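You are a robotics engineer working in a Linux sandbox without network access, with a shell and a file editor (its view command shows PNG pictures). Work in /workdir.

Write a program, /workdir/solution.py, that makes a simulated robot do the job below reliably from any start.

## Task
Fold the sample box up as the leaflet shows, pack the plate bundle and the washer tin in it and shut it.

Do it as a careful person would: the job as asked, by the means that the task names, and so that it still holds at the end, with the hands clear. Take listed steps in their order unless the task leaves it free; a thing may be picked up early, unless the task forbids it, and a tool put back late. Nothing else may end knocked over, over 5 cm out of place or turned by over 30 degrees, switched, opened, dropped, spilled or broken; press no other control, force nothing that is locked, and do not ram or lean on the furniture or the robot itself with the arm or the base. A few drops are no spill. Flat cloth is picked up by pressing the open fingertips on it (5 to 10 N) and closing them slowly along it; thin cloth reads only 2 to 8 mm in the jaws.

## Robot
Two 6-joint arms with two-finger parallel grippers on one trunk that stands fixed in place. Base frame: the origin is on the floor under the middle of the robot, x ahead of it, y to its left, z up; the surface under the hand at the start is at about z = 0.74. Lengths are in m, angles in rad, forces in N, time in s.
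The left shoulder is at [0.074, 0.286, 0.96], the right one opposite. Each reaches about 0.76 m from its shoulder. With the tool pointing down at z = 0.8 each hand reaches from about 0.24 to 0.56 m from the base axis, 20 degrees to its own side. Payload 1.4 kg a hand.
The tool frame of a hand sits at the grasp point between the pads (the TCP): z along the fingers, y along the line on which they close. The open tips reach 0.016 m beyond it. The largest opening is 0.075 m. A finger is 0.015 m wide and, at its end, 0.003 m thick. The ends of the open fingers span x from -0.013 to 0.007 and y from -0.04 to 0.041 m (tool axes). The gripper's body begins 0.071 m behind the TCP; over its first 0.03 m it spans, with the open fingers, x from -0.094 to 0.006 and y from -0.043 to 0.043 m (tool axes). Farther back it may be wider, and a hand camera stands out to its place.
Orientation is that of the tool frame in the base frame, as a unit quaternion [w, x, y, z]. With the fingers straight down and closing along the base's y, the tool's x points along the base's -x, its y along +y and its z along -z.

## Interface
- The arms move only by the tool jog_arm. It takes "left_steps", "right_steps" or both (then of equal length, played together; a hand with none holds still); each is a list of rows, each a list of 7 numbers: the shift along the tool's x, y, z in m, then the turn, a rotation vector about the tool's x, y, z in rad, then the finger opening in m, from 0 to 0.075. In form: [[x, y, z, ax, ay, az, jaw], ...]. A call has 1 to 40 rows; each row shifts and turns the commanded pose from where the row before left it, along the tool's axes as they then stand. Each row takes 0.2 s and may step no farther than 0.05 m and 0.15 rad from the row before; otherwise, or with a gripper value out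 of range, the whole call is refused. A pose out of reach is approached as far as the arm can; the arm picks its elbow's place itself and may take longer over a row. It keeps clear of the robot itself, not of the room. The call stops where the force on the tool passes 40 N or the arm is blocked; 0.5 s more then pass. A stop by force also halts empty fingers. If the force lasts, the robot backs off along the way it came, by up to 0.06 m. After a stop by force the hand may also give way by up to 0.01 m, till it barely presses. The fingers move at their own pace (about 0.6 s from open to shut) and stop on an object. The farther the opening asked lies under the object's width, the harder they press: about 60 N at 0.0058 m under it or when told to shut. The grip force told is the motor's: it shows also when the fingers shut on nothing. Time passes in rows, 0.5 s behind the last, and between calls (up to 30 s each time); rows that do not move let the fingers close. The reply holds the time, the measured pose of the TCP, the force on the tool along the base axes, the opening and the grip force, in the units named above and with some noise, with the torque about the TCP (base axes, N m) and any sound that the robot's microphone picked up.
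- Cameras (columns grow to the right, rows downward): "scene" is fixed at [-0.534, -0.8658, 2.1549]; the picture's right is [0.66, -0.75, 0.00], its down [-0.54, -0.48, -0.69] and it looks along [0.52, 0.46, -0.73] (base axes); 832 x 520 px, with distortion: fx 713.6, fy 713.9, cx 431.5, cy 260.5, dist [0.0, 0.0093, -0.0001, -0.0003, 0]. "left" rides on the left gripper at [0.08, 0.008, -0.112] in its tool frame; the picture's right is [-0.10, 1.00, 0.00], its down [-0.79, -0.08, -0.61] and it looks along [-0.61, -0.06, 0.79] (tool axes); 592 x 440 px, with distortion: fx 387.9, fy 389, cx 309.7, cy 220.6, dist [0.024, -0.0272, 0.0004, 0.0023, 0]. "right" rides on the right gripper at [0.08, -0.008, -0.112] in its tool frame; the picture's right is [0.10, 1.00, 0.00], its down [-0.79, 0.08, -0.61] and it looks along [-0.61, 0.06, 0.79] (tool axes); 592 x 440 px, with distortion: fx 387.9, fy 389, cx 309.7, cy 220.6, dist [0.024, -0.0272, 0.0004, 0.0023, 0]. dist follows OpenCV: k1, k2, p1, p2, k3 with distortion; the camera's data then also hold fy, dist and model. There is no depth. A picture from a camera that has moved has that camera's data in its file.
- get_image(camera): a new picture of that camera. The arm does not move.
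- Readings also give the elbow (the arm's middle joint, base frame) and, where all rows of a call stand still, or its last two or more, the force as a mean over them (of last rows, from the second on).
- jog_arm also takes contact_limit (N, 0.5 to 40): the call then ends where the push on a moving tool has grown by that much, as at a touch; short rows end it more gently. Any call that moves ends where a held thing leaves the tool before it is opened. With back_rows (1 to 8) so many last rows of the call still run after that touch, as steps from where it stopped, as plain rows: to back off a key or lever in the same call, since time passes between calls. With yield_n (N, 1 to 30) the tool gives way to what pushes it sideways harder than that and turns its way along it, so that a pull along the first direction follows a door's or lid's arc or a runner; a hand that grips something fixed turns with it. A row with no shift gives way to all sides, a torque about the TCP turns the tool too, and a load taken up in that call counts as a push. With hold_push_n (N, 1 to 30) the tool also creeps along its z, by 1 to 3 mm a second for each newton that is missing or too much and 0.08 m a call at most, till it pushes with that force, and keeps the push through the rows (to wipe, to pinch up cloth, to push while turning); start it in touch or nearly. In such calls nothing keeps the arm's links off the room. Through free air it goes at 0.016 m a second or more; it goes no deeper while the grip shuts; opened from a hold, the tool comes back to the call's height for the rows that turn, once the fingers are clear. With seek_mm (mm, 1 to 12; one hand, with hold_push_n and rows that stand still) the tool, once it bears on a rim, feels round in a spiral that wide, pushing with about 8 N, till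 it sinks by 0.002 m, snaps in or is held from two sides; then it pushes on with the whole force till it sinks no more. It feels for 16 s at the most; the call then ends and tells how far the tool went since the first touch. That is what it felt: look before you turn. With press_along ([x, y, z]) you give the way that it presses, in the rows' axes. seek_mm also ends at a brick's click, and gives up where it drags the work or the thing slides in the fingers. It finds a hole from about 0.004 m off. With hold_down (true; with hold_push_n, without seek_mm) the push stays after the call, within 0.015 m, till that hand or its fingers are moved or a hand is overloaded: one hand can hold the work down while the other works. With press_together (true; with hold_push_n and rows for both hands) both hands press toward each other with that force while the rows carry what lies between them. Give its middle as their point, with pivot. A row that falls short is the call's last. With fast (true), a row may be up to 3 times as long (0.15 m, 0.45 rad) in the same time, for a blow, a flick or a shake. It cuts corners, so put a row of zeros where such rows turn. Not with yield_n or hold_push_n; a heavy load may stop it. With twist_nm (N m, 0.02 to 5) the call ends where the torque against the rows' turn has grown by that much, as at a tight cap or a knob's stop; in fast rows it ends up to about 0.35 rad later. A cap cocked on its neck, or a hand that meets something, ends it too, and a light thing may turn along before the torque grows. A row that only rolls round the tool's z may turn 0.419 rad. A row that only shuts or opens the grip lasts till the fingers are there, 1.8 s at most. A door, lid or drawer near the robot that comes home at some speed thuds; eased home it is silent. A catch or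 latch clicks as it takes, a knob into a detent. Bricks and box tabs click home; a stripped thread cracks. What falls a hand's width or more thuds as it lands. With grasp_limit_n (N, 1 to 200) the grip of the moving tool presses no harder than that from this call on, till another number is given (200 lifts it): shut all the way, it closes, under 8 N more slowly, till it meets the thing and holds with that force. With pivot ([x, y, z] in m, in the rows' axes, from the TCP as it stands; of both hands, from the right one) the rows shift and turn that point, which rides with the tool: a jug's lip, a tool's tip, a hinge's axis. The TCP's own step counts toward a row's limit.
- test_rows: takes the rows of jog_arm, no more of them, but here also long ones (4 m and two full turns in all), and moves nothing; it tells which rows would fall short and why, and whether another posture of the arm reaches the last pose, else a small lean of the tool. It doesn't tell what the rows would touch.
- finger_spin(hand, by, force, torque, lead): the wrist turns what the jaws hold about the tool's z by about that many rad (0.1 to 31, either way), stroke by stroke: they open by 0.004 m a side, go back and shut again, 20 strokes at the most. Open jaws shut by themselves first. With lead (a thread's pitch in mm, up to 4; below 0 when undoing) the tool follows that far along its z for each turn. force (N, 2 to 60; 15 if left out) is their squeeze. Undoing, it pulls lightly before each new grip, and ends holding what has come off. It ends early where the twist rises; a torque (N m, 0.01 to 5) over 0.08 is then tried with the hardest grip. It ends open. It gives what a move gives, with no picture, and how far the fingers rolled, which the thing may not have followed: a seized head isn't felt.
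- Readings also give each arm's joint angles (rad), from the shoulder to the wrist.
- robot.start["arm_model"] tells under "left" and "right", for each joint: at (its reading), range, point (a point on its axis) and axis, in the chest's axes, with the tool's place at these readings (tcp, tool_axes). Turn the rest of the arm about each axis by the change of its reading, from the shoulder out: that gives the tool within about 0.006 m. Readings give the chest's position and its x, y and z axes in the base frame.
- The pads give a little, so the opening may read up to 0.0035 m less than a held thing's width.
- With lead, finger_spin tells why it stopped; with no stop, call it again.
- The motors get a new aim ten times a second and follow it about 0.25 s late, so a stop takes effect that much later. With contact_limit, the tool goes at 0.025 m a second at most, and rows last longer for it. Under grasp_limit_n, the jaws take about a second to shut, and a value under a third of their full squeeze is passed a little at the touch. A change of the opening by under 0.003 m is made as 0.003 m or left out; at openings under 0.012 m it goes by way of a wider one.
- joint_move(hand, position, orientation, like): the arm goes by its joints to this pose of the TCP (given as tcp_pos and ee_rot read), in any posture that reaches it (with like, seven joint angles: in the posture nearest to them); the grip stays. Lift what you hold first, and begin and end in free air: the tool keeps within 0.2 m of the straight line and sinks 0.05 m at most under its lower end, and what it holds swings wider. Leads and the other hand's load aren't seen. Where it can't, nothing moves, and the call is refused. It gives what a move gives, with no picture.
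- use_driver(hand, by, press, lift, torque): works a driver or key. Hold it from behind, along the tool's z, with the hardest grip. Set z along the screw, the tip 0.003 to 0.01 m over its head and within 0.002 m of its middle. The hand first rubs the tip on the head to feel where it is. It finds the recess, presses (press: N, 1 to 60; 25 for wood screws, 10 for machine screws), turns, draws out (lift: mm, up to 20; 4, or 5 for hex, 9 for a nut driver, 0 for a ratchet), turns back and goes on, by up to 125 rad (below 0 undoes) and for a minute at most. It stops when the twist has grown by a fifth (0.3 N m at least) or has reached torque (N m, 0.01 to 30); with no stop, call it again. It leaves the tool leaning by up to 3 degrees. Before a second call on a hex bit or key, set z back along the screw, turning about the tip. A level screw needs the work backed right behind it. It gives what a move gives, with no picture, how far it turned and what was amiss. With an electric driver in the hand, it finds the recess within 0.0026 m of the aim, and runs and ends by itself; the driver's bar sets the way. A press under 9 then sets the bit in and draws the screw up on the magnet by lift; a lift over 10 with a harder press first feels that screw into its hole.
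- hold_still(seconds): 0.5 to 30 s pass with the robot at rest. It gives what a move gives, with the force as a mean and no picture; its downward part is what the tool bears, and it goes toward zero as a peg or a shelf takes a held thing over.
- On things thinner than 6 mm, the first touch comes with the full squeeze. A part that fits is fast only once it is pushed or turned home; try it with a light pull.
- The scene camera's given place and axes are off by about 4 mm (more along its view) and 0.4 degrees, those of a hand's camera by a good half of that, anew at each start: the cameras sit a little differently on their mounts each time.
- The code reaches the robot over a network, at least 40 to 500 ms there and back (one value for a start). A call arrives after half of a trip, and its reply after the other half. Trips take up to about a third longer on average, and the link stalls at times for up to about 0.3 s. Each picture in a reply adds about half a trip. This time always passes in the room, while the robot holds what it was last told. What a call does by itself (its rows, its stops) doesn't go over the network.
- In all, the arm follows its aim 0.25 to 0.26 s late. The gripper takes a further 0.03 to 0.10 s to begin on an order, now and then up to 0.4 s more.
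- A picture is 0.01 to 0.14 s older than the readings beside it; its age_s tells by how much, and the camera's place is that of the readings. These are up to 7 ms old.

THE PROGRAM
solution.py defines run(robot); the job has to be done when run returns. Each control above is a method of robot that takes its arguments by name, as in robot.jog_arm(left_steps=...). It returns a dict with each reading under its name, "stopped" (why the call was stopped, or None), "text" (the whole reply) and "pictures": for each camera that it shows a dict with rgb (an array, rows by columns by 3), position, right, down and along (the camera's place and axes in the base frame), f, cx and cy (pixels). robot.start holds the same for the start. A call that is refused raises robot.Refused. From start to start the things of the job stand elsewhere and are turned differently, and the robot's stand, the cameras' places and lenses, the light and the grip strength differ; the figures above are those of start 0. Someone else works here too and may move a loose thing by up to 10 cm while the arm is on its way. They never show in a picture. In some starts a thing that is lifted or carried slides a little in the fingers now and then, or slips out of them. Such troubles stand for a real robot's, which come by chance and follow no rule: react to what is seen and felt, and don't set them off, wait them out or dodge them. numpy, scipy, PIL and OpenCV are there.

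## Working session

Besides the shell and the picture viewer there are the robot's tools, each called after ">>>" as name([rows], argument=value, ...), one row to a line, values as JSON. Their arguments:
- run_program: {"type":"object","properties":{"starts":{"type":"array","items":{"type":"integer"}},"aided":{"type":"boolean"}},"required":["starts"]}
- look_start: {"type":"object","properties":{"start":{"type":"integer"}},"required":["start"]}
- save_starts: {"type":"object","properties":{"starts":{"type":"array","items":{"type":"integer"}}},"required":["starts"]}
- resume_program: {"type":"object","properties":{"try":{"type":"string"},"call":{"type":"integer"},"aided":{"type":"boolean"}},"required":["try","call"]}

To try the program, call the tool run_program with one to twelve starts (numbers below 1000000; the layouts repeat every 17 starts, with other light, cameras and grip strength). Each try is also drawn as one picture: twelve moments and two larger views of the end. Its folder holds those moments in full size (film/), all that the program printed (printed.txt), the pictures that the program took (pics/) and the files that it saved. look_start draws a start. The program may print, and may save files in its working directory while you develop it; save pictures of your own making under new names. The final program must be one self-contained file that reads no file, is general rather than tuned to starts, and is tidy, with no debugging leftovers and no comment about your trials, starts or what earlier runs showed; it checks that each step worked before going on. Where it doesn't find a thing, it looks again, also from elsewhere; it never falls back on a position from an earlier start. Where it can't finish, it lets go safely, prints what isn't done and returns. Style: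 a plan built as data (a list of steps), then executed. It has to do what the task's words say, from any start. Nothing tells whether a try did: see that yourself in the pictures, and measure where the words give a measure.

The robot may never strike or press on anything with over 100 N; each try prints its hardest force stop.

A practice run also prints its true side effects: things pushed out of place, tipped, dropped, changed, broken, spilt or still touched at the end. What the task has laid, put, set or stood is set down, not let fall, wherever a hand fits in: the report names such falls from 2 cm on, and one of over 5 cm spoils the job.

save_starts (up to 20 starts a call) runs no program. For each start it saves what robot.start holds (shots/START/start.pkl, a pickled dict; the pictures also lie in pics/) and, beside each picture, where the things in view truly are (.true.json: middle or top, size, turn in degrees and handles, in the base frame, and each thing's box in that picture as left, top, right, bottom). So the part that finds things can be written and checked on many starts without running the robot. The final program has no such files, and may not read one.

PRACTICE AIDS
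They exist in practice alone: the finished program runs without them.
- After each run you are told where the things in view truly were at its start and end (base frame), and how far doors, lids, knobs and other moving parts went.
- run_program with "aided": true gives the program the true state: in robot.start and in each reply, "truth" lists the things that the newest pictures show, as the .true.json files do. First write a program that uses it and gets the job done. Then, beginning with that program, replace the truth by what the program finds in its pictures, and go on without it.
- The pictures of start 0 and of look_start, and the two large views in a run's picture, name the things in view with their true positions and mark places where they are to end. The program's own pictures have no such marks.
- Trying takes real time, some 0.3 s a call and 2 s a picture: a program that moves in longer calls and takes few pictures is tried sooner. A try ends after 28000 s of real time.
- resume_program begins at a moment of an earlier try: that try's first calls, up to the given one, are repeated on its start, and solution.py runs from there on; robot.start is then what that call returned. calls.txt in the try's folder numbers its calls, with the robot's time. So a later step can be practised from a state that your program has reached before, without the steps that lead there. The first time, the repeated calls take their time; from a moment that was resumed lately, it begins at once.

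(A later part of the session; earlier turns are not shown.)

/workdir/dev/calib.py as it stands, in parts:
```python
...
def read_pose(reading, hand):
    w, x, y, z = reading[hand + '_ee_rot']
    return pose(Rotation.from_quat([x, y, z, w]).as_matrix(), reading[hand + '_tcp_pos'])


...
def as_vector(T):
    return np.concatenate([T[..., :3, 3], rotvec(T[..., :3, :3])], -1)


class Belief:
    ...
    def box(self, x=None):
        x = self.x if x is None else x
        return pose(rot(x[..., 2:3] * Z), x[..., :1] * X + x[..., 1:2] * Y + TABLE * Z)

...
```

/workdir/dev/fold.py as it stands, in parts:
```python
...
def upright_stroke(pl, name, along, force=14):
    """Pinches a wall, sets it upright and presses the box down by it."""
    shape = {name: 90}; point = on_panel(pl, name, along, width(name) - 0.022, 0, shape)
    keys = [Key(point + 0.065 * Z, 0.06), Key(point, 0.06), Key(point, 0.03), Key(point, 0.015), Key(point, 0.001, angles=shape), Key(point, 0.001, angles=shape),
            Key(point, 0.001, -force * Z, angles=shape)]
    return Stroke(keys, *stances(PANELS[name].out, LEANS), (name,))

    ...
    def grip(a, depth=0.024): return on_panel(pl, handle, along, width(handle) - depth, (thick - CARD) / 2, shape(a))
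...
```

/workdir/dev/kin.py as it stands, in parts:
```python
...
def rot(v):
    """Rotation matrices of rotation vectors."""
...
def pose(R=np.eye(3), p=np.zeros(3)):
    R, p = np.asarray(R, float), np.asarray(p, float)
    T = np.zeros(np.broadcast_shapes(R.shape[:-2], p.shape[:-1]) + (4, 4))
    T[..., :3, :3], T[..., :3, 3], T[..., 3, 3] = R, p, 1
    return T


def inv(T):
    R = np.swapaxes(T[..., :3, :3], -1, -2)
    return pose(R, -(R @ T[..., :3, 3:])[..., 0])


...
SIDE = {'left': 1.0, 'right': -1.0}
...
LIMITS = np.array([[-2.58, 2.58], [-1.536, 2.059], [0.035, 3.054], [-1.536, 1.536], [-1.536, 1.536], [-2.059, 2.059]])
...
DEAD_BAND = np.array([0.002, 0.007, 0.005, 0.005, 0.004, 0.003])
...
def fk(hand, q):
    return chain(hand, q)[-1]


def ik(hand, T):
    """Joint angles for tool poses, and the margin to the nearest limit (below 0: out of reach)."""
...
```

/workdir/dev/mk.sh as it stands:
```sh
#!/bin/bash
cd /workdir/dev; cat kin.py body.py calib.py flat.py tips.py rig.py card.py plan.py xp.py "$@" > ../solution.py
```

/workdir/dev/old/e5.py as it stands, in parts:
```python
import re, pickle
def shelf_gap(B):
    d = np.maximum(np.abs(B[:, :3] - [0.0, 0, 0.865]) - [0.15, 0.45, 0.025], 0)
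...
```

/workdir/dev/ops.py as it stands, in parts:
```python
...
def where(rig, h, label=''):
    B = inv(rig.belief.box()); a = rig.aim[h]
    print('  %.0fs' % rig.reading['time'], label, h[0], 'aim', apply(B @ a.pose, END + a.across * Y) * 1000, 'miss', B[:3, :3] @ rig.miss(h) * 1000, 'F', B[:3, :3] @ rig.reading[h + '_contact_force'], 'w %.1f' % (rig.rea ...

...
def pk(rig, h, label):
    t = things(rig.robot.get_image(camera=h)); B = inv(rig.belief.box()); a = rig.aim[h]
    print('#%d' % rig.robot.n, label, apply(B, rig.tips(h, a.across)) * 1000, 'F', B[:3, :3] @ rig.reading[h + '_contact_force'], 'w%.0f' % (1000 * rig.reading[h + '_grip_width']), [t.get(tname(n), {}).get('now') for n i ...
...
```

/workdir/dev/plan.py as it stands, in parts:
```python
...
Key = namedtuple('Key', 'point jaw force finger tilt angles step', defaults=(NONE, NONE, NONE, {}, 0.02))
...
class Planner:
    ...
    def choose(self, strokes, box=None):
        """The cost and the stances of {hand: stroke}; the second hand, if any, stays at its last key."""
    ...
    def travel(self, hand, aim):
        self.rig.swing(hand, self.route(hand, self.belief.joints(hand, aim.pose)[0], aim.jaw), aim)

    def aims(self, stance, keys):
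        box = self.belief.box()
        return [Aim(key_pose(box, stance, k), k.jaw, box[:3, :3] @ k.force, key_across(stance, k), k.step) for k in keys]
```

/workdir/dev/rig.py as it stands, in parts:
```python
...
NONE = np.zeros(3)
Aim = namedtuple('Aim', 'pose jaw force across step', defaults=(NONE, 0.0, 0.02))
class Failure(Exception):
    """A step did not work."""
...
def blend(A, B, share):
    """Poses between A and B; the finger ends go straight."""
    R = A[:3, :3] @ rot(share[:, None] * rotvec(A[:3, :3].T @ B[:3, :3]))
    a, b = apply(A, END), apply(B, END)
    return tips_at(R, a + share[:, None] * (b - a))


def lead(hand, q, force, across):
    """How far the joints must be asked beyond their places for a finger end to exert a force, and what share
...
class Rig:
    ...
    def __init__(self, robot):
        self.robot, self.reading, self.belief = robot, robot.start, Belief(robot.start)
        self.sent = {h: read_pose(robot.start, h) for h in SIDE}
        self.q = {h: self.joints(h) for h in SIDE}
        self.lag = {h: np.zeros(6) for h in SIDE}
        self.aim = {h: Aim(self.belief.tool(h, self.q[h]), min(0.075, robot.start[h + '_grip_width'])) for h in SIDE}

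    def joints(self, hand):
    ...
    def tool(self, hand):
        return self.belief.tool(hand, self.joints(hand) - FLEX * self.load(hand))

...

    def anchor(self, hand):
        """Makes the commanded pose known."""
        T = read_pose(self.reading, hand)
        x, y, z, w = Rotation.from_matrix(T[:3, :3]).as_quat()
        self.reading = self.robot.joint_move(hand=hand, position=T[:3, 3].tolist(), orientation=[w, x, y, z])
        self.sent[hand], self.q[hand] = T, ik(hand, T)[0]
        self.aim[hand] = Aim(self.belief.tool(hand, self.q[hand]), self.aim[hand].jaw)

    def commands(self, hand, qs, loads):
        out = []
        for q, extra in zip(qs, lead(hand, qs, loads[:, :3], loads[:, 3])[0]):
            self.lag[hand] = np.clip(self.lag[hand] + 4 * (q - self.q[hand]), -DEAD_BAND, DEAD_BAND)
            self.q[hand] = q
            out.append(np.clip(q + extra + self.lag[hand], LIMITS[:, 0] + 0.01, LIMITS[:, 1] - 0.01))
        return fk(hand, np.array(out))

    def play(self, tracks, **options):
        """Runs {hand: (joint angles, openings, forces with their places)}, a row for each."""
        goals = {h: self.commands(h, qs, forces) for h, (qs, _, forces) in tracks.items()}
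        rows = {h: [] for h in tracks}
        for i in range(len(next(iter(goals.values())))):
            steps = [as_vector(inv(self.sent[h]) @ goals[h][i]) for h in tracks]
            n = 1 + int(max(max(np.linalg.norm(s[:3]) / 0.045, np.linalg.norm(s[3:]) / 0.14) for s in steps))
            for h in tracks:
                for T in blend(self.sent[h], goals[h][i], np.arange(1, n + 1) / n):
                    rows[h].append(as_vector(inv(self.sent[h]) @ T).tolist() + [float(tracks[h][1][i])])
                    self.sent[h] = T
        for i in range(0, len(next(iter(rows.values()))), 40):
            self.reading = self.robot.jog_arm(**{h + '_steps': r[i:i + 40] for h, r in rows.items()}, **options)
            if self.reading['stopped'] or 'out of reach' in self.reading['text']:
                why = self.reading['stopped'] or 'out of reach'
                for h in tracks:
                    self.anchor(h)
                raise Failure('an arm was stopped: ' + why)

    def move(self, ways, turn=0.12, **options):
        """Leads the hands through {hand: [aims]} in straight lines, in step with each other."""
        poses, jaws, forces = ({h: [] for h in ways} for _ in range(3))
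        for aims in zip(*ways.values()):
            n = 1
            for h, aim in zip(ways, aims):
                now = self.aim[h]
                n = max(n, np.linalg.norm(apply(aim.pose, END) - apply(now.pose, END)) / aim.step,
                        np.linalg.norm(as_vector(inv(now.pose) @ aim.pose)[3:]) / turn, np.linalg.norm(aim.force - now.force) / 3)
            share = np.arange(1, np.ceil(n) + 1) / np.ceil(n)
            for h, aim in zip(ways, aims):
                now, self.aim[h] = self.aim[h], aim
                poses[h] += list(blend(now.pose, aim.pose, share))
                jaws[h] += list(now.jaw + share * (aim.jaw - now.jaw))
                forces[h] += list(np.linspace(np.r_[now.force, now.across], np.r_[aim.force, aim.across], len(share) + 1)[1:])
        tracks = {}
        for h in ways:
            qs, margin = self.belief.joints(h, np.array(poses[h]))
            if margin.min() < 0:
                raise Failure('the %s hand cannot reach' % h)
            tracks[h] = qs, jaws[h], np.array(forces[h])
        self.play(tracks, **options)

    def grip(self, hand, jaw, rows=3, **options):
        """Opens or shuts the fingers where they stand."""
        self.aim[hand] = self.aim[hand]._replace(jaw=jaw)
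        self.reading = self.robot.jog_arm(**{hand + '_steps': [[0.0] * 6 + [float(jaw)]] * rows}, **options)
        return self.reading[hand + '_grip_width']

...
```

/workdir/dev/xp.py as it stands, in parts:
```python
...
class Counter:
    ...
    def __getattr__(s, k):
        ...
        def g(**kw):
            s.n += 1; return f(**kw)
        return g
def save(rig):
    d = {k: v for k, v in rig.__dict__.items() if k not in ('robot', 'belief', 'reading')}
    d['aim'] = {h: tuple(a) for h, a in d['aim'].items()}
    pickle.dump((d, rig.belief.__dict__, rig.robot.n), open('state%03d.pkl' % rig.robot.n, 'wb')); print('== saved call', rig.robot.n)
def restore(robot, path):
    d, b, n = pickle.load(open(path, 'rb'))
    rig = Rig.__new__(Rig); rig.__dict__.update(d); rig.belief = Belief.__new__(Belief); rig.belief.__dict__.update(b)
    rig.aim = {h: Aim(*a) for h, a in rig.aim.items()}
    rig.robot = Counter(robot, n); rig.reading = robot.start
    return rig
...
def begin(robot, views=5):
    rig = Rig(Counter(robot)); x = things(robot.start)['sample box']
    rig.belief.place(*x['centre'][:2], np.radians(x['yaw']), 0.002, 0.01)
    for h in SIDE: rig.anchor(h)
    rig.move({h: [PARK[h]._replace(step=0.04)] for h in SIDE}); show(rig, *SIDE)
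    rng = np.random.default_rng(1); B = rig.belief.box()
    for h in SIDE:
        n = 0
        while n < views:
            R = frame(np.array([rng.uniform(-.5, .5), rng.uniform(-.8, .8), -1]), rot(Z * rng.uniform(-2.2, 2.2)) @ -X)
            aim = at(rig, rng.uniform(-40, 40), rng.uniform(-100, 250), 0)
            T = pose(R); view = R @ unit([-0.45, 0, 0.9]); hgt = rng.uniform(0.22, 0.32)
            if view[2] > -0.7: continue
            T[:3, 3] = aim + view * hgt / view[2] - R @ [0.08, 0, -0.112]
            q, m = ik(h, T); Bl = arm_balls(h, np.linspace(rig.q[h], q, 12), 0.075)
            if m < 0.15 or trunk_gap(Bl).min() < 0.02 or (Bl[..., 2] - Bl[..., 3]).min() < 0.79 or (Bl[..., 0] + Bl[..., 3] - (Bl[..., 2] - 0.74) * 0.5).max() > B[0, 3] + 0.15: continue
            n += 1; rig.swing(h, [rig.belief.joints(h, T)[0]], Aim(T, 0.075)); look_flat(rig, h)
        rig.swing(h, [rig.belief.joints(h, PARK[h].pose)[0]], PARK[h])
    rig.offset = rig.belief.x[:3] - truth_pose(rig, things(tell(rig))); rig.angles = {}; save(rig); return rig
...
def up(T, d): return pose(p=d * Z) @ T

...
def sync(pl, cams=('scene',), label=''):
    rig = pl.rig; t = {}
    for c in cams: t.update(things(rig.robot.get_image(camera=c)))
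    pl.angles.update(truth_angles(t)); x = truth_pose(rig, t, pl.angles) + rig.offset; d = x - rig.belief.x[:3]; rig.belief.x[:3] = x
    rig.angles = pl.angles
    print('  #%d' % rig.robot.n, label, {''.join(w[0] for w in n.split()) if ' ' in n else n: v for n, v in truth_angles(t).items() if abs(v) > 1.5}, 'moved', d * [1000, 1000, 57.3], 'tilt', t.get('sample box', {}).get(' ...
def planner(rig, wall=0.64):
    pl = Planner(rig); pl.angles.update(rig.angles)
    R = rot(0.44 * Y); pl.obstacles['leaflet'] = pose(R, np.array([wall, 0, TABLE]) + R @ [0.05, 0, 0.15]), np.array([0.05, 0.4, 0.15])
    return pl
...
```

>>> resume_program(try="045_start11", call=195, aided=true)

```text
start 11: the program ran to its end; ended at 527 s after 20 calls; force stops 0; side effects: sample box front is still touched; sample box inner is still touched; sample box right side is still touched; picture: runs/047_start11/film.png
truly, at the start (base frame, m): sample box middle [0.434, 0.087, 0.741], turned -180.0 degrees; plate bundle middle [0.375, -0.301, 0.748], turned -54.0 degrees; sample box inside top [0.434, 0.085, 0.743], turned -180.0 degrees; washer tin middle [0.567, -0.323, 0.748], turned -119.0 degrees; folded work shirt middle [0.49, 0.546, 0.769], turned -89.0 degrees; sample box inner wall middle [0.434, 0.257, 0.741], turned to -0.0 degrees (shut 90.0, open 0.0); sample box right front ear middle [0.32, 0.194, 0.741], turned to -0.0 degrees (shut 90.0, open 0.0); folded work shirt middle [0.507, 0.551, 0.749], turned -91.0 degrees; sample box wall top middle [0.434, 0.227, 0.741], turned to -0.0 degrees (shut 90.0, open 0.0); sample box front wall middle [0.434, 0.196, 0.741], turned to -0.0 degrees (shut 90.0, open 0.0); top tool cabinet drawer middle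 [-0.1, -0.717, 0.872], slid to 0.0 (shut 0.0, open 0.375); sample box lid flap middle [0.435, -0.226, 0.741], turned to 0.0 degrees (shut 90.0, open 0.0); sample box right side middle [0.32, 0.087, 0.741], turned to -0.0 degrees (shut 90.0, open 0.0); sample box left front ear middle [0.548, 0.195, 0.741], turned to -0.0 degrees (shut 90.0, open 0.0); second tool cabinet drawer middle [-0.1, -0.717, 0.779], slid to 0.0 (shut 0.0, open 0.375); sample box right lid wing middle [0.331, -0.13, 0.741], turned to 0.0 degrees (shut 90.0, open 0.0)
truly, at the end (base frame, m): sample box middle [0.394, 0.094, 0.743], turned -177.0 degrees; plate bundle middle [0.375, -0.301, 0.748], turned -54.0 degrees; sample box inside top [0.394, 0.092, 0.744], turned -177.0 degrees; washer tin middle [0.567, -0.323, 0.748], turned -119.0 degrees; sample box wall top middle [0.389, 0.176, 0.801], turned to 40.6 degrees (shut 90.0, open 0.0); sample box inner wall middle [0.391, 0.154, 0.786], turned to 94.6 degrees (shut 90.0, open 0.0); sample box right front ear middle [0.332, 0.169, 0.771], turned to 89.4 degrees (shut 90.0, open 0.0); sample box front wall middle [0.389, 0.177, 0.771], turned to 86.5 degrees (shut 90.0, open 0.0); sample box right back ear middle [0.342, 0.01, 0.77], turned to 85.0 degrees (shut 90.0, open 0.0); sample box right side middle [0.308, 0.089, 0.771], turned to 90.0 degrees (shut 90.0, open 0.0); sample box left front ear middle [0.448, 0.176, 0.773], turned to 89.2 degrees (shut 90.0, open 0.0); sample box back wall middle [0.401, -0.015, 0.742], turned to 0.2 degrees (shut 90.0, open 0.0); sample box left side middle [0.482, 0.099, 0.77], turned to 86.8 degrees (shut 90.0, open 0.0); sample box left back ear middle [0.458, 0.017, 0.771], turned to 85.6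 degrees (shut 90.0, open 0.0); sample box right lid wing middle [0.304, -0.128, 0.742], turned to 1.2 degrees (shut 90.0, open 0.0); sample box lid middle [0.407, -0.119, 0.742], turned to 0.4 degrees (shut 90.0, open 0.0)
truly, parts that move: sample box inner wall turns from 90 (shut) to 0 (open) degrees: -0 at the start, -0 to 122 on the way, 94.6 at the end; sample box right front ear turns from 90 (shut) to 0 (open) degrees: -0 at the start, -0 to 89.4 on the way, 89.4 at the end; sample box wall top turns from 90 (shut) to 0 (open) degrees: -0 at the start, -0 to 59.7 on the way, 40.6 at the end; sample box front wall turns from 90 (shut) to 0 (open) degrees: -0 at the start, -0 to 90.5 on the way, 86.5 at the end; top tool cabinet drawer slides from 0 (shut) to 375 (open) mm: 0 at the start, 0 to 0 on the way, 0 at the end; sample box lid flap turns from 90 (shut) to 0 (open) degrees: 0 at the start, 0 to 0 on the way, 0 at the end; sample box right side turns from 90 (shut) to 0 (open) degrees: -0 at the start, -0 to 91.7 on the way, 90 at the end; sample box left front ear turns from 90 (shut) to 0 (open) degrees: -0 at the start, -0 to 90 on the way, 89.2 at the end
[ 1.  0. -0.] [ 0.4  0.  -0.9]
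#199 leaned [ 19.7 -81.1  41.2] F [-2.4 -1.5  0. ] w16 [89.6, 44.2, 115.7, 87.0, 90.9] grip 3
[-0.3  0.9  1.5  1.2 -0.2 -0.3]
#201 light [ 21.2 -82.1  41.8] F [-3.  -0.9  0.9] w12 [90.4, 46.1, 121.8, 87.4, 91.1] grip 6
== saved call 201
#203 press [ 25.  -82.6  36.9] F [-2.7 -1.3  4.6] w12 [90.4, 51.7, 122.0, 87.5, 90.8] grip 4
#205 press [ 28.  -83.   28.9] F [-1.7 -0.6  5. ] w11 [90.4, 55.5, 120.7, 87.6, 90.8] grip 4
#207 press [ 29.4 -83.5  22.6] F [ 1.3 -2.1 13.7] w10 [90.5, 57.4, 120.6, 87.7, 90.8] grip 8
#209 press [ 30.2 -84.7  22.5] F [ 5.3 -3.  19.3] w10 [90.5, 58.7, 120.1, 87.8, 90.8] grip 6
#211 press [ 30.5 -85.2  21.6] F [ 5.2 -3.5 26.3] w10 [90.5, 59.7, 119.6, 87.8, 90.7] grip 5
== saved call 211
#213 open [ 10.  -82.6  11.9] F [ 7.3 -4.4 23.6] w29 [90.1, 54.4, 117.9, 87.4, 89.4] grip 0
== saved call 213
#215 off [ 41.5 -75.8  46.8] F [-1.4  1.1 -0.6] w30 [86.5, 40.6, 94.7, 86.8, 90.0] grip 1
== saved call 215
```

```bash
cd /workdir/dev; cat > e30.py <<'E'
def run(robot):
    rig = restore(robot, '/workdir/runs/047_start11/state201.pkl'); pl = planner(rig, 0.66); h = 'left'; o = 'right'; B = rig.belief.box()
    def say():
        t = rig.reading['text']; s = [l for l in t.split('\n') if 'sound' in l.lower() or 'click' in l.lower()]
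        if s: print(s)
    R = B[:3, :3].T @ rig.aim[h].pose[:3, :3]
    def go(R, x, z, F, jaw, label=''):
        rig.move({h: pl.aims(R, [Key(np.array([x, -0.079, z]), jaw, -F * Z, NONE, step=0.006)])}); say()
        if label: pk(rig, h, label)
    go(R, 0.04, 0.02, 10, 0.0, 'press')
    a = rig.aim[o]._replace(force=NONE); rig.move({o: [a]}); rig.grip(o, 0.04); a = a._replace(jaw=0.04); rig.move({o: [a._replace(pose=up(a.pose, 0.06))]}); sync(pl, (h,))
    st = upright_stroke(pl, 'left side', 0.045, 3); cost, Ro = pl.choose({o: st}); print('cost', cost); A = pl.aims(Ro[o], st.keys)
    pl.travel(o, A[0]); rig.move({o: A[1:]}); pk(rig, h, 'held'); save(rig)
    for F in (3, 6, 9):
        rig.move({o: [A[-1]._replace(force=B[:3, :3] @ np.array([F, 0, -3.0]))]}); say(); where(rig, o); pk(rig, h, 'push')
    save(rig)
    for F in (16, 24): go(R, 0.04, 0.015, F, 0.0, 'press')
    save(rig)
    rig.grip(h, 0.016, 5); say(); pk(rig, h, 'open'); rig.grip(h, 0.03, 5); say(); pk(rig, h, 'open'); save(rig)
E
./mk.sh fold.py ops.py e30.py
```

```text
(no output)
```

>>> resume_program(try="047_start11", call=201, aided=true)

```text
start 11: the program ran to its end; ended at 541 s after 23 calls; force stops 0; side effects: sample box is still touched; sample box inner is still touched; sample box left side is still touched; picture: runs/048_start11/film.png
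truly, at the start (base frame, m): sample box middle [0.434, 0.087, 0.741], turned -180.0 degrees; plate bundle middle [0.375, -0.301, 0.748], turned -54.0 degrees; sample box inside top [0.434, 0.085, 0.743], turned -180.0 degrees; washer tin middle [0.567, -0.323, 0.748], turned -119.0 degrees; folded work shirt middle [0.49, 0.546, 0.769], turned -89.0 degrees; sample box inner wall middle [0.434, 0.257, 0.741], turned to -0.0 degrees (shut 90.0, open 0.0); sample box right front ear middle [0.32, 0.194, 0.741], turned to -0.0 degrees (shut 90.0, open 0.0); folded work shirt middle [0.507, 0.551, 0.749], turned -91.0 degrees; sample box wall top middle [0.434, 0.227, 0.741], turned to -0.0 degrees (shut 90.0, open 0.0); sample box front wall middle [0.434, 0.196, 0.741], turned to -0.0 degrees (shut 90.0, open 0.0); top tool cabinet drawer middle [-0.1, -0.717, 0.872], slid to 0.0 (shut 0.0, open 0.375); sample box lid flap middle [0.435, -0.226, 0.741], turned to 0.0 degrees (shut 90.0, open 0.0); sample box right side middle [0.32, 0.087, 0.741], turned to -0.0 degrees (shut 90.0, open 0.0); sample box left front ear middle [0.548, 0.195, 0.741], turned to -0.0 degrees (shut 90.0, open 0.0); second tool cabinet drawer middle [-0.1, -0.717, 0.779], slid to 0.0 (shut 0.0, open 0.375); sample box right lid wing middle [0.331, -0.13, 0.741], turned to 0.0 degrees (shut 90.0, open 0.0)
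truly, at the end (base frame, m): sample box middle [0.392, 0.092, 0.75], turned -178.0 degrees; plate bundle middle [0.375, -0.301, 0.748], turned -54.0 degrees; sample box inside top [0.392, 0.09, 0.751], turned -178.0 degrees; washer tin middle [0.567, -0.323, 0.748], turned -119.0 degrees; sample box front wall middle [0.392, 0.173, 0.777], turned to 90.3 degrees (shut 90.0, open 0.0); sample box inner wall middle [0.393, 0.165, 0.782], turned to 120.0 degrees (shut 90.0, open 0.0); sample box wall top middle [0.395, 0.17, 0.807], turned to 53.1 degrees (shut 90.0, open 0.0); sample box left front ear middle [0.45, 0.172, 0.773], turned to 89.8 degrees (shut 90.0, open 0.0); sample box right front ear middle [0.335, 0.168, 0.784], turned to 89.8 degrees (shut 90.0, open 0.0); sample box left side middle [0.482, 0.095, 0.769], turned to 87.4 degrees (shut 90.0, open 0.0); sample box left back ear middle [0.455, 0.013, 0.773], turned to 85.6 degrees (shut 90.0, open 0.0); sample box right side middle [0.308, 0.089, 0.786], turned to 88.0 degrees (shut 90.0, open 0.0); sample box right back ear middle [0.339, 0.009, 0.784], turned to 85.0 degrees (shut 90.0, open 0.0); sample box back wall middle [0.395, -0.017, 0.75], turned to 1.2 degrees (shut 90.0, open 0.0); sample box lid middle [0.399, -0.121, 0.753], turned to 0.4 degrees (shut 90.0, open 0.0); sample box left lid wing middle [0.502, -0.122, 0.744], turned to 1.6 degrees (shut 90.0, open 0.0)
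truly, parts that move: sample box inner wall turns from 90 (shut) to 0 (open) degrees: -0 at the start, -0 to 121.8 on the way, 120 at the end; sample box right front ear turns from 90 (shut) to 0 (open) degrees: -0 at the start, -0 to 89.8 on the way, 89.8 at the end; sample box wall top turns from 90 (shut) to 0 (open) degrees: -0 at the start, -0 to 58.2 on the way, 53.1 at the end; sample box front wall turns from 90 (shut) to 0 (open) degrees: -0 at the start, -0 to 90.5 on the way, 90.3 at the end; top tool cabinet drawer slides from 0 (shut) to 375 (open) mm: 0 at the start, 0 to 0 on the way, 0 at the end; sample box lid flap turns from 90 (shut) to 0 (open) degrees: 0 at the start, 0 to 0 on the way, 0 at the end; sample box right side turns from 90 (shut) to 0 (open) degrees: -0 at the start, -0 to 91.7 on the way, 88 at the end; sample box left front ear turns from 90 (shut) to 0 (open) degrees: -0 at the start, -0 to 90 on the way, 89.8 at the end
#203 press [ 22.6 -83.   23.2] F [ 1.2 -1.5  8.1] w11 [90.5, 54.9, 121.2, 87.6, 90.7] grip 7
  #207  {'fw': 90.4, 'wt': 57.0, 'iw': 120.3, 'rs': 90.0, 'rbe': 85.0, 'ls': 87.7, 'lfe': 90.0, 'lbe': 85.6} moved [-5.9  5.1  0.7] tilt 2
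cost 0.25639728741371487
#210 held [ 13.6 -77.9  22.1] F [ 1.5 -2.7  9.7] w11 [90.4, 57.0, 120.2, 87.8, 89.9] grip 4
== saved call 210
  527s  r aim [-86.5  45.   36.1] miss [  0.  -38.9  53.5] F [-2.2 -0.9  0. ] w 0.0 lag 92mm 14deg
#212 push [ 13.5 -77.8  22.1] F [ 1.3 -2.   9.1] w11 [90.4, 57.0, 120.2, 87.8, 89.9] grip 4
  529s  r aim [-86.5  45.   36.1] miss [ 27.2 -38.2  44.2] F [1.8 0.1 0.1] w 0.0 lag 89mm 14deg
#214 push [ 13.5 -77.8  22.1] F [ 1.1 -2.   8.9] w11 [90.4, 57.0, 120.2, 87.8, 89.9] grip 4
  531s  r aim [-86.5  45.   36.1] miss [ 39.1 -38.   42.7] F [-1.8 -0.8  0.2] w 0.0 lag 86mm 13deg
#216 push [ 13.3 -77.7  22. ] F [ 2.5 -2.1  8.2] w11 [90.4, 57.0, 120.2, 87.8, 89.9] grip 5
== saved call 216
#218 press [ 14.  -79.5  19.3] F [ 1.8 -1.5 17.3] w11 [90.4, 57.0, 120.1, 87.8, 89.9] grip 4
#220 press [ 14.6 -79.6  17.3] F [ 7.3 -2.2 22.8] w11 [90.4, 57.5, 120.0, 87.7, 89.9] grip 4
== saved call 220
#222 open [  2.6 -76.8  12.4] F [ 5.4 -1.7 21.8] w16 [90.3, 53.7, 120.3, 87.5, 88.4] grip 0
#224 open [  2.2 -82.1  12.2] F [ 5.3 -3.6 22. ] w29 [90.3, 53.1, 120.0, 87.5, 88.0] grip 0
== saved call 224
```

```bash
cd /workdir/dev; cat > e30.py <<'E'
def run(robot):
    rig = restore(robot, '/workdir/runs/041_start11/state177.pkl'); h = 'left'; o = 'right'
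    def f(l): print(l, rig.reading['time'], rig.reading['right_contact_force'], rig.reading['right_tcp_pos'], rig.reading['left_contact_force'], rig.reading['left_tcp_pos'])
    f('start'); rig.reading = rig.robot.hold_still(seconds=1); f('still')
    rig.move({h: [rig.aim[h]._replace(force=NONE)]}); f('left moved')
    rig.grip(h, 0.045); f('grip')
    rig.grip(h, 0.04, grasp_limit_n=9); f('limit')
    rig.move({o: [rig.aim[o]]}); f('right same')
    rig.move({o: [rig.aim[o]._replace(force=NONE)]}); f('right free'); where(rig, o)
E
./mk.sh fold.py ops.py e30.py
```

```text
(no output)
```

>>> resume_program(try="041_start11", call=177)

```text
start 11: the program ran to its end; ended at 487 s after 6 calls; force stops 0; side effects: sample box roll is still touched; sample box inner is still touched; sample box right side is still touched; picture: runs/049_start11/film.png
truly, at the start (base frame, m): sample box middle [0.434, 0.087, 0.741], turned -180.0 degrees; plate bundle middle [0.375, -0.301, 0.748], turned -54.0 degrees; sample box inside top [0.434, 0.085, 0.743], turned -180.0 degrees; washer tin middle [0.567, -0.323, 0.748], turned -119.0 degrees; folded work shirt middle [0.49, 0.546, 0.769], turned -89.0 degrees; sample box inner wall middle [0.434, 0.257, 0.741], turned to -0.0 degrees (shut 90.0, open 0.0); sample box right front ear middle [0.32, 0.194, 0.741], turned to -0.0 degrees (shut 90.0, open 0.0); folded work shirt middle [0.507, 0.551, 0.749], turned -91.0 degrees; sample box wall top middle [0.434, 0.227, 0.741], turned to -0.0 degrees (shut 90.0, open 0.0); sample box front wall middle [0.434, 0.196, 0.741], turned to -0.0 degrees (shut 90.0, open 0.0); top tool cabinet drawer middle [-0.1, -0.717, 0.872], slid to 0.0 (shut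 0.0, open 0.375); sample box lid flap middle [0.435, -0.226, 0.741], turned to 0.0 degrees (shut 90.0, open 0.0); sample box right side middle [0.32, 0.087, 0.741], turned to -0.0 degrees (shut 90.0, open 0.0); sample box left front ear middle [0.548, 0.195, 0.741], turned to -0.0 degrees (shut 90.0, open 0.0); second tool cabinet drawer middle [-0.1, -0.717, 0.779], slid to 0.0 (shut 0.0, open 0.375); sample box right lid wing middle [0.331, -0.13, 0.741], turned to 0.0 degrees (shut 90.0, open 0.0)
truly, at the end (base frame, m): sample box middle [0.398, 0.089, 0.741], turned -177.0 degrees; plate bundle middle [0.375, -0.301, 0.748], turned -54.0 degrees; sample box inside top [0.398, 0.088, 0.743], turned -177.0 degrees; washer tin middle [0.567, -0.323, 0.748], turned -119.0 degrees; sample box inner wall middle [0.396, 0.139, 0.8], turned to 49.5 degrees (shut 90.0, open 0.0); sample box wall top middle [0.395, 0.168, 0.799], turned to 43.5 degrees (shut 90.0, open 0.0); sample box right back ear middle [0.345, 0.006, 0.769], turned to 85.1 degrees (shut 90.0, open 0.0); sample box front wall middle [0.395, 0.171, 0.769], turned to 90.4 degrees (shut 90.0, open 0.0); sample box right side middle [0.312, 0.085, 0.769], turned to 89.5 degrees (shut 90.0, open 0.0); sample box left front ear middle [0.456, 0.168, 0.773], turned to 95.3 degrees (shut 90.0, open 0.0); sample box right front ear middle [0.337, 0.165, 0.769], turned to 90.0 degrees (shut 90.0, open 0.0); sample box left side middle [0.489, 0.094, 0.769], turned to 81.6 degrees (shut 90.0, open 0.0); sample box back wall middle [0.404, -0.02, 0.742], turned to 0.1 degrees (shut 90.0, open 0.0); sample box left back ear middle [0.464, 0.012, 0.773], turned to 85.8 degrees (shut 90.0, open 0.0); sample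 box right lid wing middle [0.305, -0.132, 0.742], turned to 1.2 degrees (shut 90.0, open 0.0); sample box lid middle [0.408, -0.124, 0.742], turned to -0.1 degrees (shut 90.0, open 0.0)
truly, parts that move: sample box inner wall turns from 90 (shut) to 0 (open) degrees: -0 at the start, -0 to 49.5 on the way, 49.5 at the end; sample box right front ear turns from 90 (shut) to 0 (open) degrees: -0 at the start, -0 to 90 on the way, 90 at the end; sample box wall top turns from 90 (shut) to 0 (open) degrees: -0 at the start, -0 to 43.6 on the way, 43.5 at the end; sample box front wall turns from 90 (shut) to 0 (open) degrees: -0 at the start, -0 to 90.4 on the way, 90.4 at the end; top tool cabinet drawer slides from 0 (shut) to 375 (open) mm: 0 at the start, 0 to 0 on the way, 0 at the end; sample box lid flap turns from 90 (shut) to 0 (open) degrees: 0 at the start, 0 to 0 on the way, 0 at the end; sample box right side turns from 90 (shut) to 0 (open) degrees: -0 at the start, -0 to 89.5 on the way, 89.5 at the end; sample box left front ear turns from 90 (shut) to 0 (open) degrees: -0 at the start, -0 to 95.4 on the way, 95.3 at the end
start 477.0 [-0.1, -0.1, 14.3] [0.3081, 0.0325, 0.7881] [-1.5, -0.7, 7.6] [0.4103, 0.1447, 0.8149]
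still 479.1 [-1.2, -0.2, 14.4] [0.3081, 0.0326, 0.7881] [-0.3, 0.4, 7.9] [0.4103, 0.1447, 0.8149]
left moved 480.4 [-1.6, -0.7, 13.8] [0.308, 0.0326, 0.7881] [-1.2, 0.8, 6.0] [0.4105, 0.1449, 0.8155]
grip 481.9 [-1.0, -0.4, 14.5] [0.3081, 0.0326, 0.7881] [0.3, 0.9, 4.2] [0.4104, 0.1455, 0.8154]
limit 483.6 [-0.1, -0.3, 13.5] [0.3081, 0.0326, 0.7881] [-0.5, 0.1, 4.5] [0.4101, 0.1468, 0.8155]
right same 484.7 [-1.8, -0.3, 13.6] [0.3081, 0.0326, 0.7881] [-0.3, 0.5, 4.6] [0.4101, 0.1468, 0.8155]
right free 486.6 [-2.2, -0.9, -0.3] [0.3093, 0.0354, 0.7911] [-1.0, 0.1, 5.8] [0.41, 0.1469, 0.8155]
  487s  r aim [86.5 45.  35.8] miss [-2.5 -1.  -1.2] F [ 2.2  0.8 -0.3] w 2.0 lag 5mm 1deg
```

```bash
cd /workdir/dev; cat > e30.py <<'E'
def run(robot):
    rig = restore(robot, '/workdir/runs/044_start11/state185.pkl'); pl = planner(rig, 0.66); h = 'left'; o = 'right'; B = rig.belief.box()
    def f(l): print(l, rig.reading['time'], rig.reading['right_contact_force'], rig.reading['right_tcp_pos'], rig.reading['left_finger_force'], rig.reading.get('stopped'))
    R = B[:3, :3].T @ rig.aim[h].pose[:3, :3]
    f('start'); rig.move({h: pl.aims(R, [Key(np.array([-0.015, -0.078, 0.016]), 0.024, step=0.007)])}); f('deep')
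    for w in (0.014, 0.011, 0.008, 0.005):
        rig.grip(h, w, 5); f('grip')
    print(rig.reading['text'])
    rig.grip(h, 0.014, 4); f('open'); rig.grip(h, 0.0, 6, grasp_limit_n=9); f('light')
    rig.move({o: [rig.aim[o]]}); f('right same')
    rig.move({o: [rig.aim[o]._replace(force=NONE)]}); f('right free'); where(rig, o)
E
./mk.sh fold.py ops.py e30.py
```

```text
(no output)
```

>>> resume_program(try="044_start11", call=185)

```text
start 11: the program ran to its end; ended at 505 s after 9 calls; force stops 0; side effects: sample box front is still touched; sample box inner is still touched; sample box right side is still touched; picture: runs/050_start11/film.png
truly, at the start (base frame, m): sample box middle [0.434, 0.087, 0.741], turned -180.0 degrees; plate bundle middle [0.375, -0.301, 0.748], turned -54.0 degrees; sample box inside top [0.434, 0.085, 0.743], turned -180.0 degrees; washer tin middle [0.567, -0.323, 0.748], turned -119.0 degrees; folded work shirt middle [0.49, 0.546, 0.769], turned -89.0 degrees; sample box inner wall middle [0.434, 0.257, 0.741], turned to -0.0 degrees (shut 90.0, open 0.0); sample box right front ear middle [0.32, 0.194, 0.741], turned to -0.0 degrees (shut 90.0, open 0.0); folded work shirt middle [0.507, 0.551, 0.749], turned -91.0 degrees; sample box wall top middle [0.434, 0.227, 0.741], turned to -0.0 degrees (shut 90.0, open 0.0); sample box front wall middle [0.434, 0.196, 0.741], turned to -0.0 degrees (shut 90.0, open 0.0); top tool cabinet drawer middle [-0.1, -0.717, 0.872], slid to 0.0 (shut 0.0, open 0.375); sample box lid flap middle [0.435, -0.226, 0.741], turned to 0.0 degrees (shut 90.0, open 0.0); sample box right side middle [0.32, 0.087, 0.741], turned to -0.0 degrees (shut 90.0, open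 0.0); sample box left front ear middle [0.548, 0.195, 0.741], turned to -0.0 degrees (shut 90.0, open 0.0); second tool cabinet drawer middle [-0.1, -0.717, 0.779], slid to 0.0 (shut 0.0, open 0.375); sample box right lid wing middle [0.331, -0.13, 0.741], turned to 0.0 degrees (shut 90.0, open 0.0)
truly, at the end (base frame, m): sample box middle [0.394, 0.089, 0.747], turned -178.0 degrees; plate bundle middle [0.375, -0.301, 0.748], turned -54.0 degrees; sample box inside top [0.395, 0.088, 0.748], turned -178.0 degrees; washer tin middle [0.567, -0.323, 0.748], turned -119.0 degrees; sample box inner wall middle [0.393, 0.164, 0.778], turned to 119.6 degrees (shut 90.0, open 0.0); sample box front wall middle [0.392, 0.171, 0.774], turned to 90.5 degrees (shut 90.0, open 0.0); sample box wall top middle [0.393, 0.167, 0.803], turned to 59.9 degrees (shut 90.0, open 0.0); sample box left front ear middle [0.451, 0.17, 0.773], turned to 90.0 degrees (shut 90.0, open 0.0); sample box right back ear middle [0.341, 0.006, 0.776], turned to 85.1 degrees (shut 90.0, open 0.0); sample box right side middle [0.309, 0.086, 0.777], turned to 89.4 degrees (shut 90.0, open 0.0); sample box left side middle [0.483, 0.093, 0.771], turned to 87.9 degrees (shut 90.0, open 0.0); sample box back wall middle [0.399, -0.02, 0.746], turned to -0.5 degrees (shut 90.0, open 0.0); sample box left back ear middle [0.457, 0.011, 0.773], turned to 85.8 degrees (shut 90.0, open 0.0); sample box right lid wing middle [0.299, -0.131, 0.749], turned to 1.1 degrees (shut 90.0, open 0.0); sample box lid middle [0.402, -0.124, 0.745], turned to 0.0 degrees (shut 90.0, open 0.0); sample box left lid wing middle [0.506, -0.123, 0.742], turned to 1.0 degrees (shut 90.0, open 0.0)
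truly, parts that move: sample box inner wall turns from 90 (shut) to 0 (open) degrees: -0 at the start, -0 to 123 on the way, 119.6 at the end; sample box right front ear turns from 90 (shut) to 0 (open) degrees: -0 at the start, -0 to -0 on the way, -0 at the end; sample box wall top turns from 90 (shut) to 0 (open) degrees: -0 at the start, -0 to 59.9 on the way, 59.9 at the end; sample box front wall turns from 90 (shut) to 0 (open) degrees: -0 at the start, -0 to 90.5 on the way, 90.5 at the end; top tool cabinet drawer slides from 0 (shut) to 375 (open) mm: 0 at the start, 0 to 0 on the way, 0 at the end; sample box lid flap turns from 90 (shut) to 0 (open) degrees: 0 at the start, 0 to 0 on the way, 0 at the end; sample box right side turns from 90 (shut) to 0 (open) degrees: -0 at the start, -0 to 89.6 on the way, 89.4 at the end; sample box left front ear turns from 90 (shut) to 0 (open) degrees: -0 at the start, -0 to 90 on the way, 90 at the end
start 486.9 [-1.1, 0.3, 14.0] [0.3083, 0.0323, 0.7883] 1.5 None
deep 488.7 [-0.6, -0.3, 14.8] [0.3082, 0.0324, 0.7883] 0.4 None
grip 490.8 [-1.0, -0.6, 14.3] [0.3082, 0.0324, 0.7883] 5.4 None
grip 492.7 [-0.2, 0.5, 0.4] [0.3093, 0.0359, 0.7914] 5.3 stopped in row 3 (left hand): the held thing left the tool; the commanded pose is now the measured one
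grip 494.6 [-0.3, -0.5, 1.3] [0.3094, 0.0354, 0.791] 11.2 None
grip 496.5 [0.8, 0.5, 0.9] [0.3094, 0.0354, 0.791] 38.5 None
time: 496.5
left_tcp_pos: [0.4106, 0.1652, 0.7767]
left_ee_rot: [0.015, 0.013, 1.0, -0.013]
left_contact_force: [0.5, -0.1, -0.7]
left_mean force: [0.07, 0.01, -0.45]
left_torque: [0.02, 0.03, 0.01]
left_grip_width: 0.0083
left_finger_force: 38.5
left_joint angles: [0.325, 0.735, 0.0, 1.653, 0.717, 1.553, 0.298]
left_elbow: [0.247, 0.2371, 1.156]
right_tcp_pos: [0.3094, 0.0354, 0.791]
right_ee_rot: [0.167, -0.68, 0.684, 0.203]
right_contact_force: [0.8, 0.5, 0.9]
right_mean force: [0.01, -0.03, 0.6]
right_torque: [0.0, 0.0, -0.04]
right_grip_width: 0.002
right_finger_force: 59.9
right_joint angles: [0.843, 0.571, 0.0, 1.909, 0.279, 1.19, -0.649]
right_elbow: [0.168, -0.1779, 1.1821]
left joints allow a turn about the tool's z of: [2.443, -1.745]
chest position: [-0.0, -0.0001, 0.96]
chest axes: [[1.0, 0.0, 0.0], [0.0, 1.0, 0.0], [0.0, 0.0, 1.0]]
open 498.8 [0.0, -0.8, 1.0] [0.3097, 0.0355, 0.791] 1.9 None
light 501.3 [-1.0, 0.3, 1.7] [0.3097, 0.0354, 0.791] 9.2 None
right same 502.4 [-0.5, -1.2, 0.8] [0.3097, 0.0354, 0.791] 8.8 None
right free 504.4 [2.3, 2.3, -6.6] [0.3072, 0.038, 0.8018] 8.7 None
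  504s  r aim [86.5 45.  35.8] miss [ 0.  -4.1 10.1] F [-2.4 -2.2 -6.6] w 2.0 lag 14mm 2deg
```

```bash
cd /workdir/dev; python3 - <<'E'
s=open('rig.py').read()
old=s[s.index('    def anchor'):s.index('    def move')]
new='''    def anchor(self, hand):
        """Makes the commanded pose known."""
        T = read_pose(self.reading, hand)
        x, y, z, w = Rotation.from_matrix(T[:3, :3]).as_quat()
        self.reading = self.robot.joint_move(hand=hand, position=T[:3, 3].tolist(), orientation=[w, x, y, z])
        self.sent[hand] = T

    def settle(self):
        """Takes the arms as they stand."""
        for h in SIDE:
            self.anchor(h)
            self.q[h], self.lag[h] = ik(h, self.sent[h])[0], np.zeros(6)
            self.aim[h] = Aim(self.belief.tool(h, self.q[h]), self.jaw[h])

    def commands(self, hand, qs, loads):
        out = []
        for q, extra in zip(qs, lead(hand, qs, loads[:, :3], loads[:, 3])[0]):
            self.lag[hand] = np.clip(self.lag[hand] + 4 * (q - self.q[hand]), -DEAD_BAND, DEAD_BAND)
            self.q[hand] = q
            out.append(np.clip(q + extra + self.lag[hand], LIMITS[:, 0] + 0.01, LIMITS[:, 1] - 0.01))
        return fk(hand, np.array(out))

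    def send(self, goals, **options):
        """Commands {hand: [(pose, opening)]}, a row or more for each. A stop because a grip lost its hold drops
        the push of both hands; that is taken up again."""
        rows, at = [], {h: self.sent[h] for h in goals}
        for i, goal in enumerate(zip(*goals.values())):
            steps = [as_vector(inv(at[h]) @ T) for h, (T, _) in zip(goals, goal)]
            n = 1 + int(max(max(np.linalg.norm(s[:3]) / 0.045, np.linalg.norm(s[3:]) / 0.14) for s in steps))
            ways = {h: blend(at[h], T, np.arange(1, n + 1) / n) for h, (T, _) in zip(goals, goal)}
            for k in range(n):
                row = {h: as_vector(inv(at[h]) @ ways[h][k]).tolist() + [float(jaw)] for h, (_, jaw) in zip(goals, goal)}
                at = {h: ways[h][k] for h in goals}
                rows.append((i, row, at))
        for first in range(0, len(rows), 40):
            part = rows[first:first + 40]
            self.reading = self.robot.jog_arm(**{h + '_steps': [row[h] for _, row, _ in part] for h in goals}, **options)
            why = self.reading['stopped'] or ('out of reach' if 'out of reach' in self.reading['text'] else None)
            stop_row = re.search(r'in row (\\d+)', why or '')
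            i, row, at = part[min(int(stop_row.group(1)), len(part)) - 1 if stop_row else -1]
            for h in goals:
                self.sent[h], self.jaw[h] = at[h], row[h][6]
            if why and 'left the tool' in why:
                self.slips += 1
                rest = {h: [(self.sent[h], self.jaw[h])] * 2 for h in SIDE}
                for h in SIDE:
                    self.anchor(h)
                self.send(rest)
                return self.send({h: goal[i:] for h, goal in goals.items()}, **options)
            if why:
                self.settle()
                raise Failure('an arm was stopped: ' + why)

    def play(self, tracks, **options):
        """Runs {hand: (joint angles, openings, forces with their places)}."""
        self.send({h: list(zip(self.commands(h, qs, forces), jaws)) for h, (qs, jaws, forces) in tracks.items()}, **options)

'''
s=s.replace(old,new)
s=s.replace('''        self.reading = self.robot.jog_arm(**{hand + '_steps': [[0.0] * 6 + [float(jaw)]] * rows}, **options)
''','''        self.send({hand: [(self.sent[hand], jaw)] * rows}, **options)
''')
s=s.replace('''        self.aim = {h: Aim(self.belief.tool(h, self.q[h]), min(0.075, robot.start[h + '_grip_width'])) for h in SIDE}
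''','''        self.jaw = {h: min(0.075, robot.start[h + '_grip_width']) for h in SIDE}
        self.aim = {h: Aim(self.belief.tool(h, self.q[h]), self.jaw[h]) for h in SIDE}
        self.slips = 0
''')
open('rig.py','w').write(s)
s=open('kin.py').read(); open('kin.py','w').write('import re\n'+s)
s=open('xp.py').read()
s=s.replace("    rig.robot = Counter(robot, n);","    rig.__dict__.setdefault('jaw', {h: a.jaw for h, a in rig.aim.items()}); rig.__dict__.setdefault('slips', 0)\n    rig.robot = Counter(robot, n);")
s=s.replace("    for h in SIDE: rig.anchor(h)\n","    rig.settle()\n")
s=s.replace("            s.n += 1; return f(**kw)","""            s.n += 1; r = f(**kw)
            if r.get('stopped'): print('  !! #%d' % s.n, r['stopped'][:70])
            for l in r['text'].split('\\n'):
                if any(w in l.lower() for w in ('sound', 'click', 'thud', 'hear', 'crack')): print('  ** #%d' % s.n, l[:120])
            return r""")
open('xp.py','w').write(s)
E
cat > e30.py <<'E'
def run(robot):
    rig = restore(robot, '/workdir/runs/044_start11/state185.pkl'); pl = planner(rig, 0.66); h = 'left'; o = 'right'; B = rig.belief.box()
    R0 = B[:3, :3].T @ rig.aim[h].pose[:3, :3]; R = R0 @ rot(0.42 * Y)
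    def go(R, x, y, z, F, jaw, label=''):
        rig.move({h: pl.aims(R, [Key(np.array([x, y, z]), jaw, -F * Z, NONE, step=0.006)])})
        if label: pk(rig, h, label)
    go(R0, 0.0, -0.076, 0.03, 0, 0.026); go(R, 0.045, -0.076, 0.03, 0, 0.026, 'leaned')
    rig.grip(h, 0.0, 8, grasp_limit_n=10); pk(rig, h, 'light'); go(R, 0.045, -0.079, 0.02, 10, 0.0, 'press'); save(rig)
    a = rig.aim[o]._replace(force=NONE); rig.move({o: [a]}); rig.grip(o, 0.04); a = a._replace(jaw=0.04); rig.move({o: [a._replace(pose=up(a.pose, 0.06))]}); sync(pl, (h,))
    st = upright_stroke(pl, 'left side', 0.045, 3); cost, Ro = pl.choose({o: st}); print('cost', cost); A = pl.aims(Ro[o], st.keys)
    pl.travel(o, A[0]); rig.move({o: A[1:]}); pk(rig, h, 'held'); save(rig)
    for F in (4, 8):
        rig.move({o: [A[-1]._replace(force=B[:3, :3] @ np.array([F, 0, -3.0]))]}); where(rig, o); pk(rig, h, 'push')
    save(rig)
    for F in (16, 24): go(R, 0.045, -0.079, 0.015, F, 0.0, 'press')
    save(rig)
    rig.grip(h, 0.016, 5); pk(rig, h, 'open'); rig.grip(h, 0.03, 5); pk(rig, h, 'open'); save(rig)
E
./mk.sh fold.py ops.py e30.py
```

```text
(no output)
```

>>> resume_program(try="044_start11", call=185, aided=true)

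```text
start 11: the program ran to its end; ended at 525 s after 26 calls; force stops 0; side effects: sample box inner is still touched; sample box left side is still touched; sample box roll is still touched; picture: runs/051_start11/film.png
truly, at the start (base frame, m): sample box middle [0.434, 0.087, 0.741], turned -180.0 degrees; plate bundle middle [0.375, -0.301, 0.748], turned -54.0 degrees; sample box inside top [0.434, 0.085, 0.743], turned -180.0 degrees; washer tin middle [0.567, -0.323, 0.748], turned -119.0 degrees; folded work shirt middle [0.49, 0.546, 0.769], turned -89.0 degrees; sample box inner wall middle [0.434, 0.257, 0.741], turned to -0.0 degrees (shut 90.0, open 0.0); sample box right front ear middle [0.32, 0.194, 0.741], turned to -0.0 degrees (shut 90.0, open 0.0); folded work shirt middle [0.507, 0.551, 0.749], turned -91.0 degrees; sample box wall top middle [0.434, 0.227, 0.741], turned to -0.0 degrees (shut 90.0, open 0.0); sample box front wall middle [0.434, 0.196, 0.741], turned to -0.0 degrees (shut 90.0, open 0.0); top tool cabinet drawer middle [-0.1, -0.717, 0.872], slid to 0.0 (shut 0.0, open 0.375); sample box lid flap middle [0.435, -0.226, 0.741], turned to 0.0 degrees (shut 90.0, open 0.0); sample box right side middle [0.32, 0.087, 0.741], turned to -0.0 degrees (shut 90.0, open 0.0); sample box left front ear middle [0.548, 0.195, 0.741], turned to -0.0 degrees (shut 90.0, open 0.0); second tool cabinet drawer middle [-0.1, -0.717, 0.779], slid to 0.0 (shut 0.0, open 0.375); sample box right lid wing middle [0.331, -0.13, 0.741], turned to 0.0 degrees (shut 90.0, open 0.0)
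truly, at the end (base frame, m): sample box middle [0.396, 0.091, 0.743], turned 180.0 degrees; plate bundle middle [0.375, -0.301, 0.748], turned -54.0 degrees; sample box inside top [0.396, 0.09, 0.744], turned 180.0 degrees; washer tin middle [0.567, -0.323, 0.748], turned -119.0 degrees; sample box front wall middle [0.397, 0.173, 0.77], turned to 90.3 degrees (shut 90.0, open 0.0); sample box inner wall middle [0.397, 0.165, 0.774], turned to 115.0 degrees (shut 90.0, open 0.0); sample box wall top middle [0.397, 0.17, 0.799], turned to 60.1 degrees (shut 90.0, open 0.0); sample box right front ear middle [0.339, 0.17, 0.772], turned to 89.9 degrees (shut 90.0, open 0.0); sample box left back ear middle [0.454, 0.011, 0.77], turned to 85.7 degrees (shut 90.0, open 0.0); sample box left side middle [0.484, 0.091, 0.769], turned to 87.8 degrees (shut 90.0, open 0.0); sample box right side middle [0.309, 0.092, 0.771], turned to 88.0 degrees (shut 90.0, open 0.0); sample box back wall middle [0.395, -0.018, 0.743], turned to 0.1 degrees (shut 90.0, open 0.0); sample box right back ear middle [0.337, 0.011, 0.772], turned to 85.0 degrees (shut 90.0, open 0.0); sample box left lid wing middle [0.497, -0.126, 0.742], turned to 1.0 degrees (shut 90.0, open 0.0); sample box lid middle [0.394, -0.122, 0.743], turned to -0.1 degrees (shut 90.0, open 0.0); sample box right lid wing middle [0.291, -0.124, 0.744], turned to 1.1 degrees (shut 90.0, open 0.0)
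truly, parts that move: sample box inner wall turns from 90 (shut) to 0 (open) degrees: -0 at the start, -0 to 123.5 on the way, 115 at the end; sample box right front ear turns from 90 (shut) to 0 (open) degrees: -0 at the start, -0 to 90 on the way, 89.9 at the end; sample box wall top turns from 90 (shut) to 0 (open) degrees: -0 at the start, -0 to 60.5 on the way, 60.1 at the end; sample box front wall turns from 90 (shut) to 0 (open) degrees: -0 at the start, -0 to 90.5 on the way, 90.3 at the end; top tool cabinet drawer slides from 0 (shut) to 375 (open) mm: 0 at the start, 0 to 0 on the way, 0 at the end; sample box lid flap turns from 90 (shut) to 0 (open) degrees: 0 at the start, 0 to 0 on the way, 0 at the end; sample box right side turns from 90 (shut) to 0 (open) degrees: -0 at the start, -0 to 89.6 on the way, 88 at the end; sample box left front ear turns from 90 (shut) to 0 (open) degrees: -0 at the start, -0 to 90.2 on the way, 90.2 at the end
#188 leaned [ 25.2 -72.2  32.8] F [-0.1 -1.   2.8] w26 [89.2, 35.8, 112.2, 86.0, 89.6] grip 2
#190 light [ 26.9 -76.8  32.5] F [-3.2 -1.6  2.3] w14 [90.4, 44.9, 123.2, 87.2, 89.6] grip 9
#192 press [ 29.5 -79.1  22.2] F [-0.5 -1.4  8.1] w11 [90.5, 55.7, 121.2, 87.5, 89.6] grip 6
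== saved call 192
  #196  {'fw': 90.5, 'wt': 59.0, 'iw': 119.8, 'rs': 89.6, 'rfe': 90.0, 'rbe': 85.1, 'ls': 87.7, 'lfe': 90.0, 'lbe': 85.8} moved [3.4 1.6 0.4] tilt 0
cost 0.1986077719375926
#199 held [ 32.6 -78.9  17.4] F [ 2.   0.6 10.3] w9 [90.4, 60.3, 119.2, 87.9, 89.6] grip 9
== saved call 199
  513s  r aim [-86.5  45.   35.9] miss [-0.  -0.9 -1.5] F [-5.8  0.3  4.5] w 2.2 lag 49mm 9deg
#201 push [ 32.6 -79.2  17.3] F [ 1.4 -1.8 11.6] w9 [90.4, 60.4, 119.1, 87.9, 89.6] grip 9
  515s  r aim [-86.5  45.   35.9] miss [ 2.7 -0.7 -1.1] F [-6.1  1.5  4.3] w 2.0 lag 70mm 15deg
#203 push [ 32.9 -81.4  17.3] F [ 3.  -1.6 11.8] w9 [90.4, 60.5, 119.1, 88.0, 89.6] grip 9
== saved call 203
#205 press [ 33.3 -84.1  17.8] F [ 9.8 -2.3 18.8] w9 [90.4, 60.5, 119.0, 87.9, 89.6] grip 9
#207 press [ 34.9 -84.6  18.6] F [ 9.7 -4.4 26.1] w9 [90.4, 60.5, 119.0, 87.9, 89.5] grip 10
== saved call 207
#209 open [ 33.6 -86.3  17.4] F [11.4 -3.6 25.4] w16 [90.3, 60.5, 116.2, 87.8, 88.0] grip 0
#211 open [ 31.8 -90.6  16.9] F [11.5 -4.8 27.3] w29 [90.3, 60.1, 115.1, 87.8, 88.0] grip 0
== saved call 211
```

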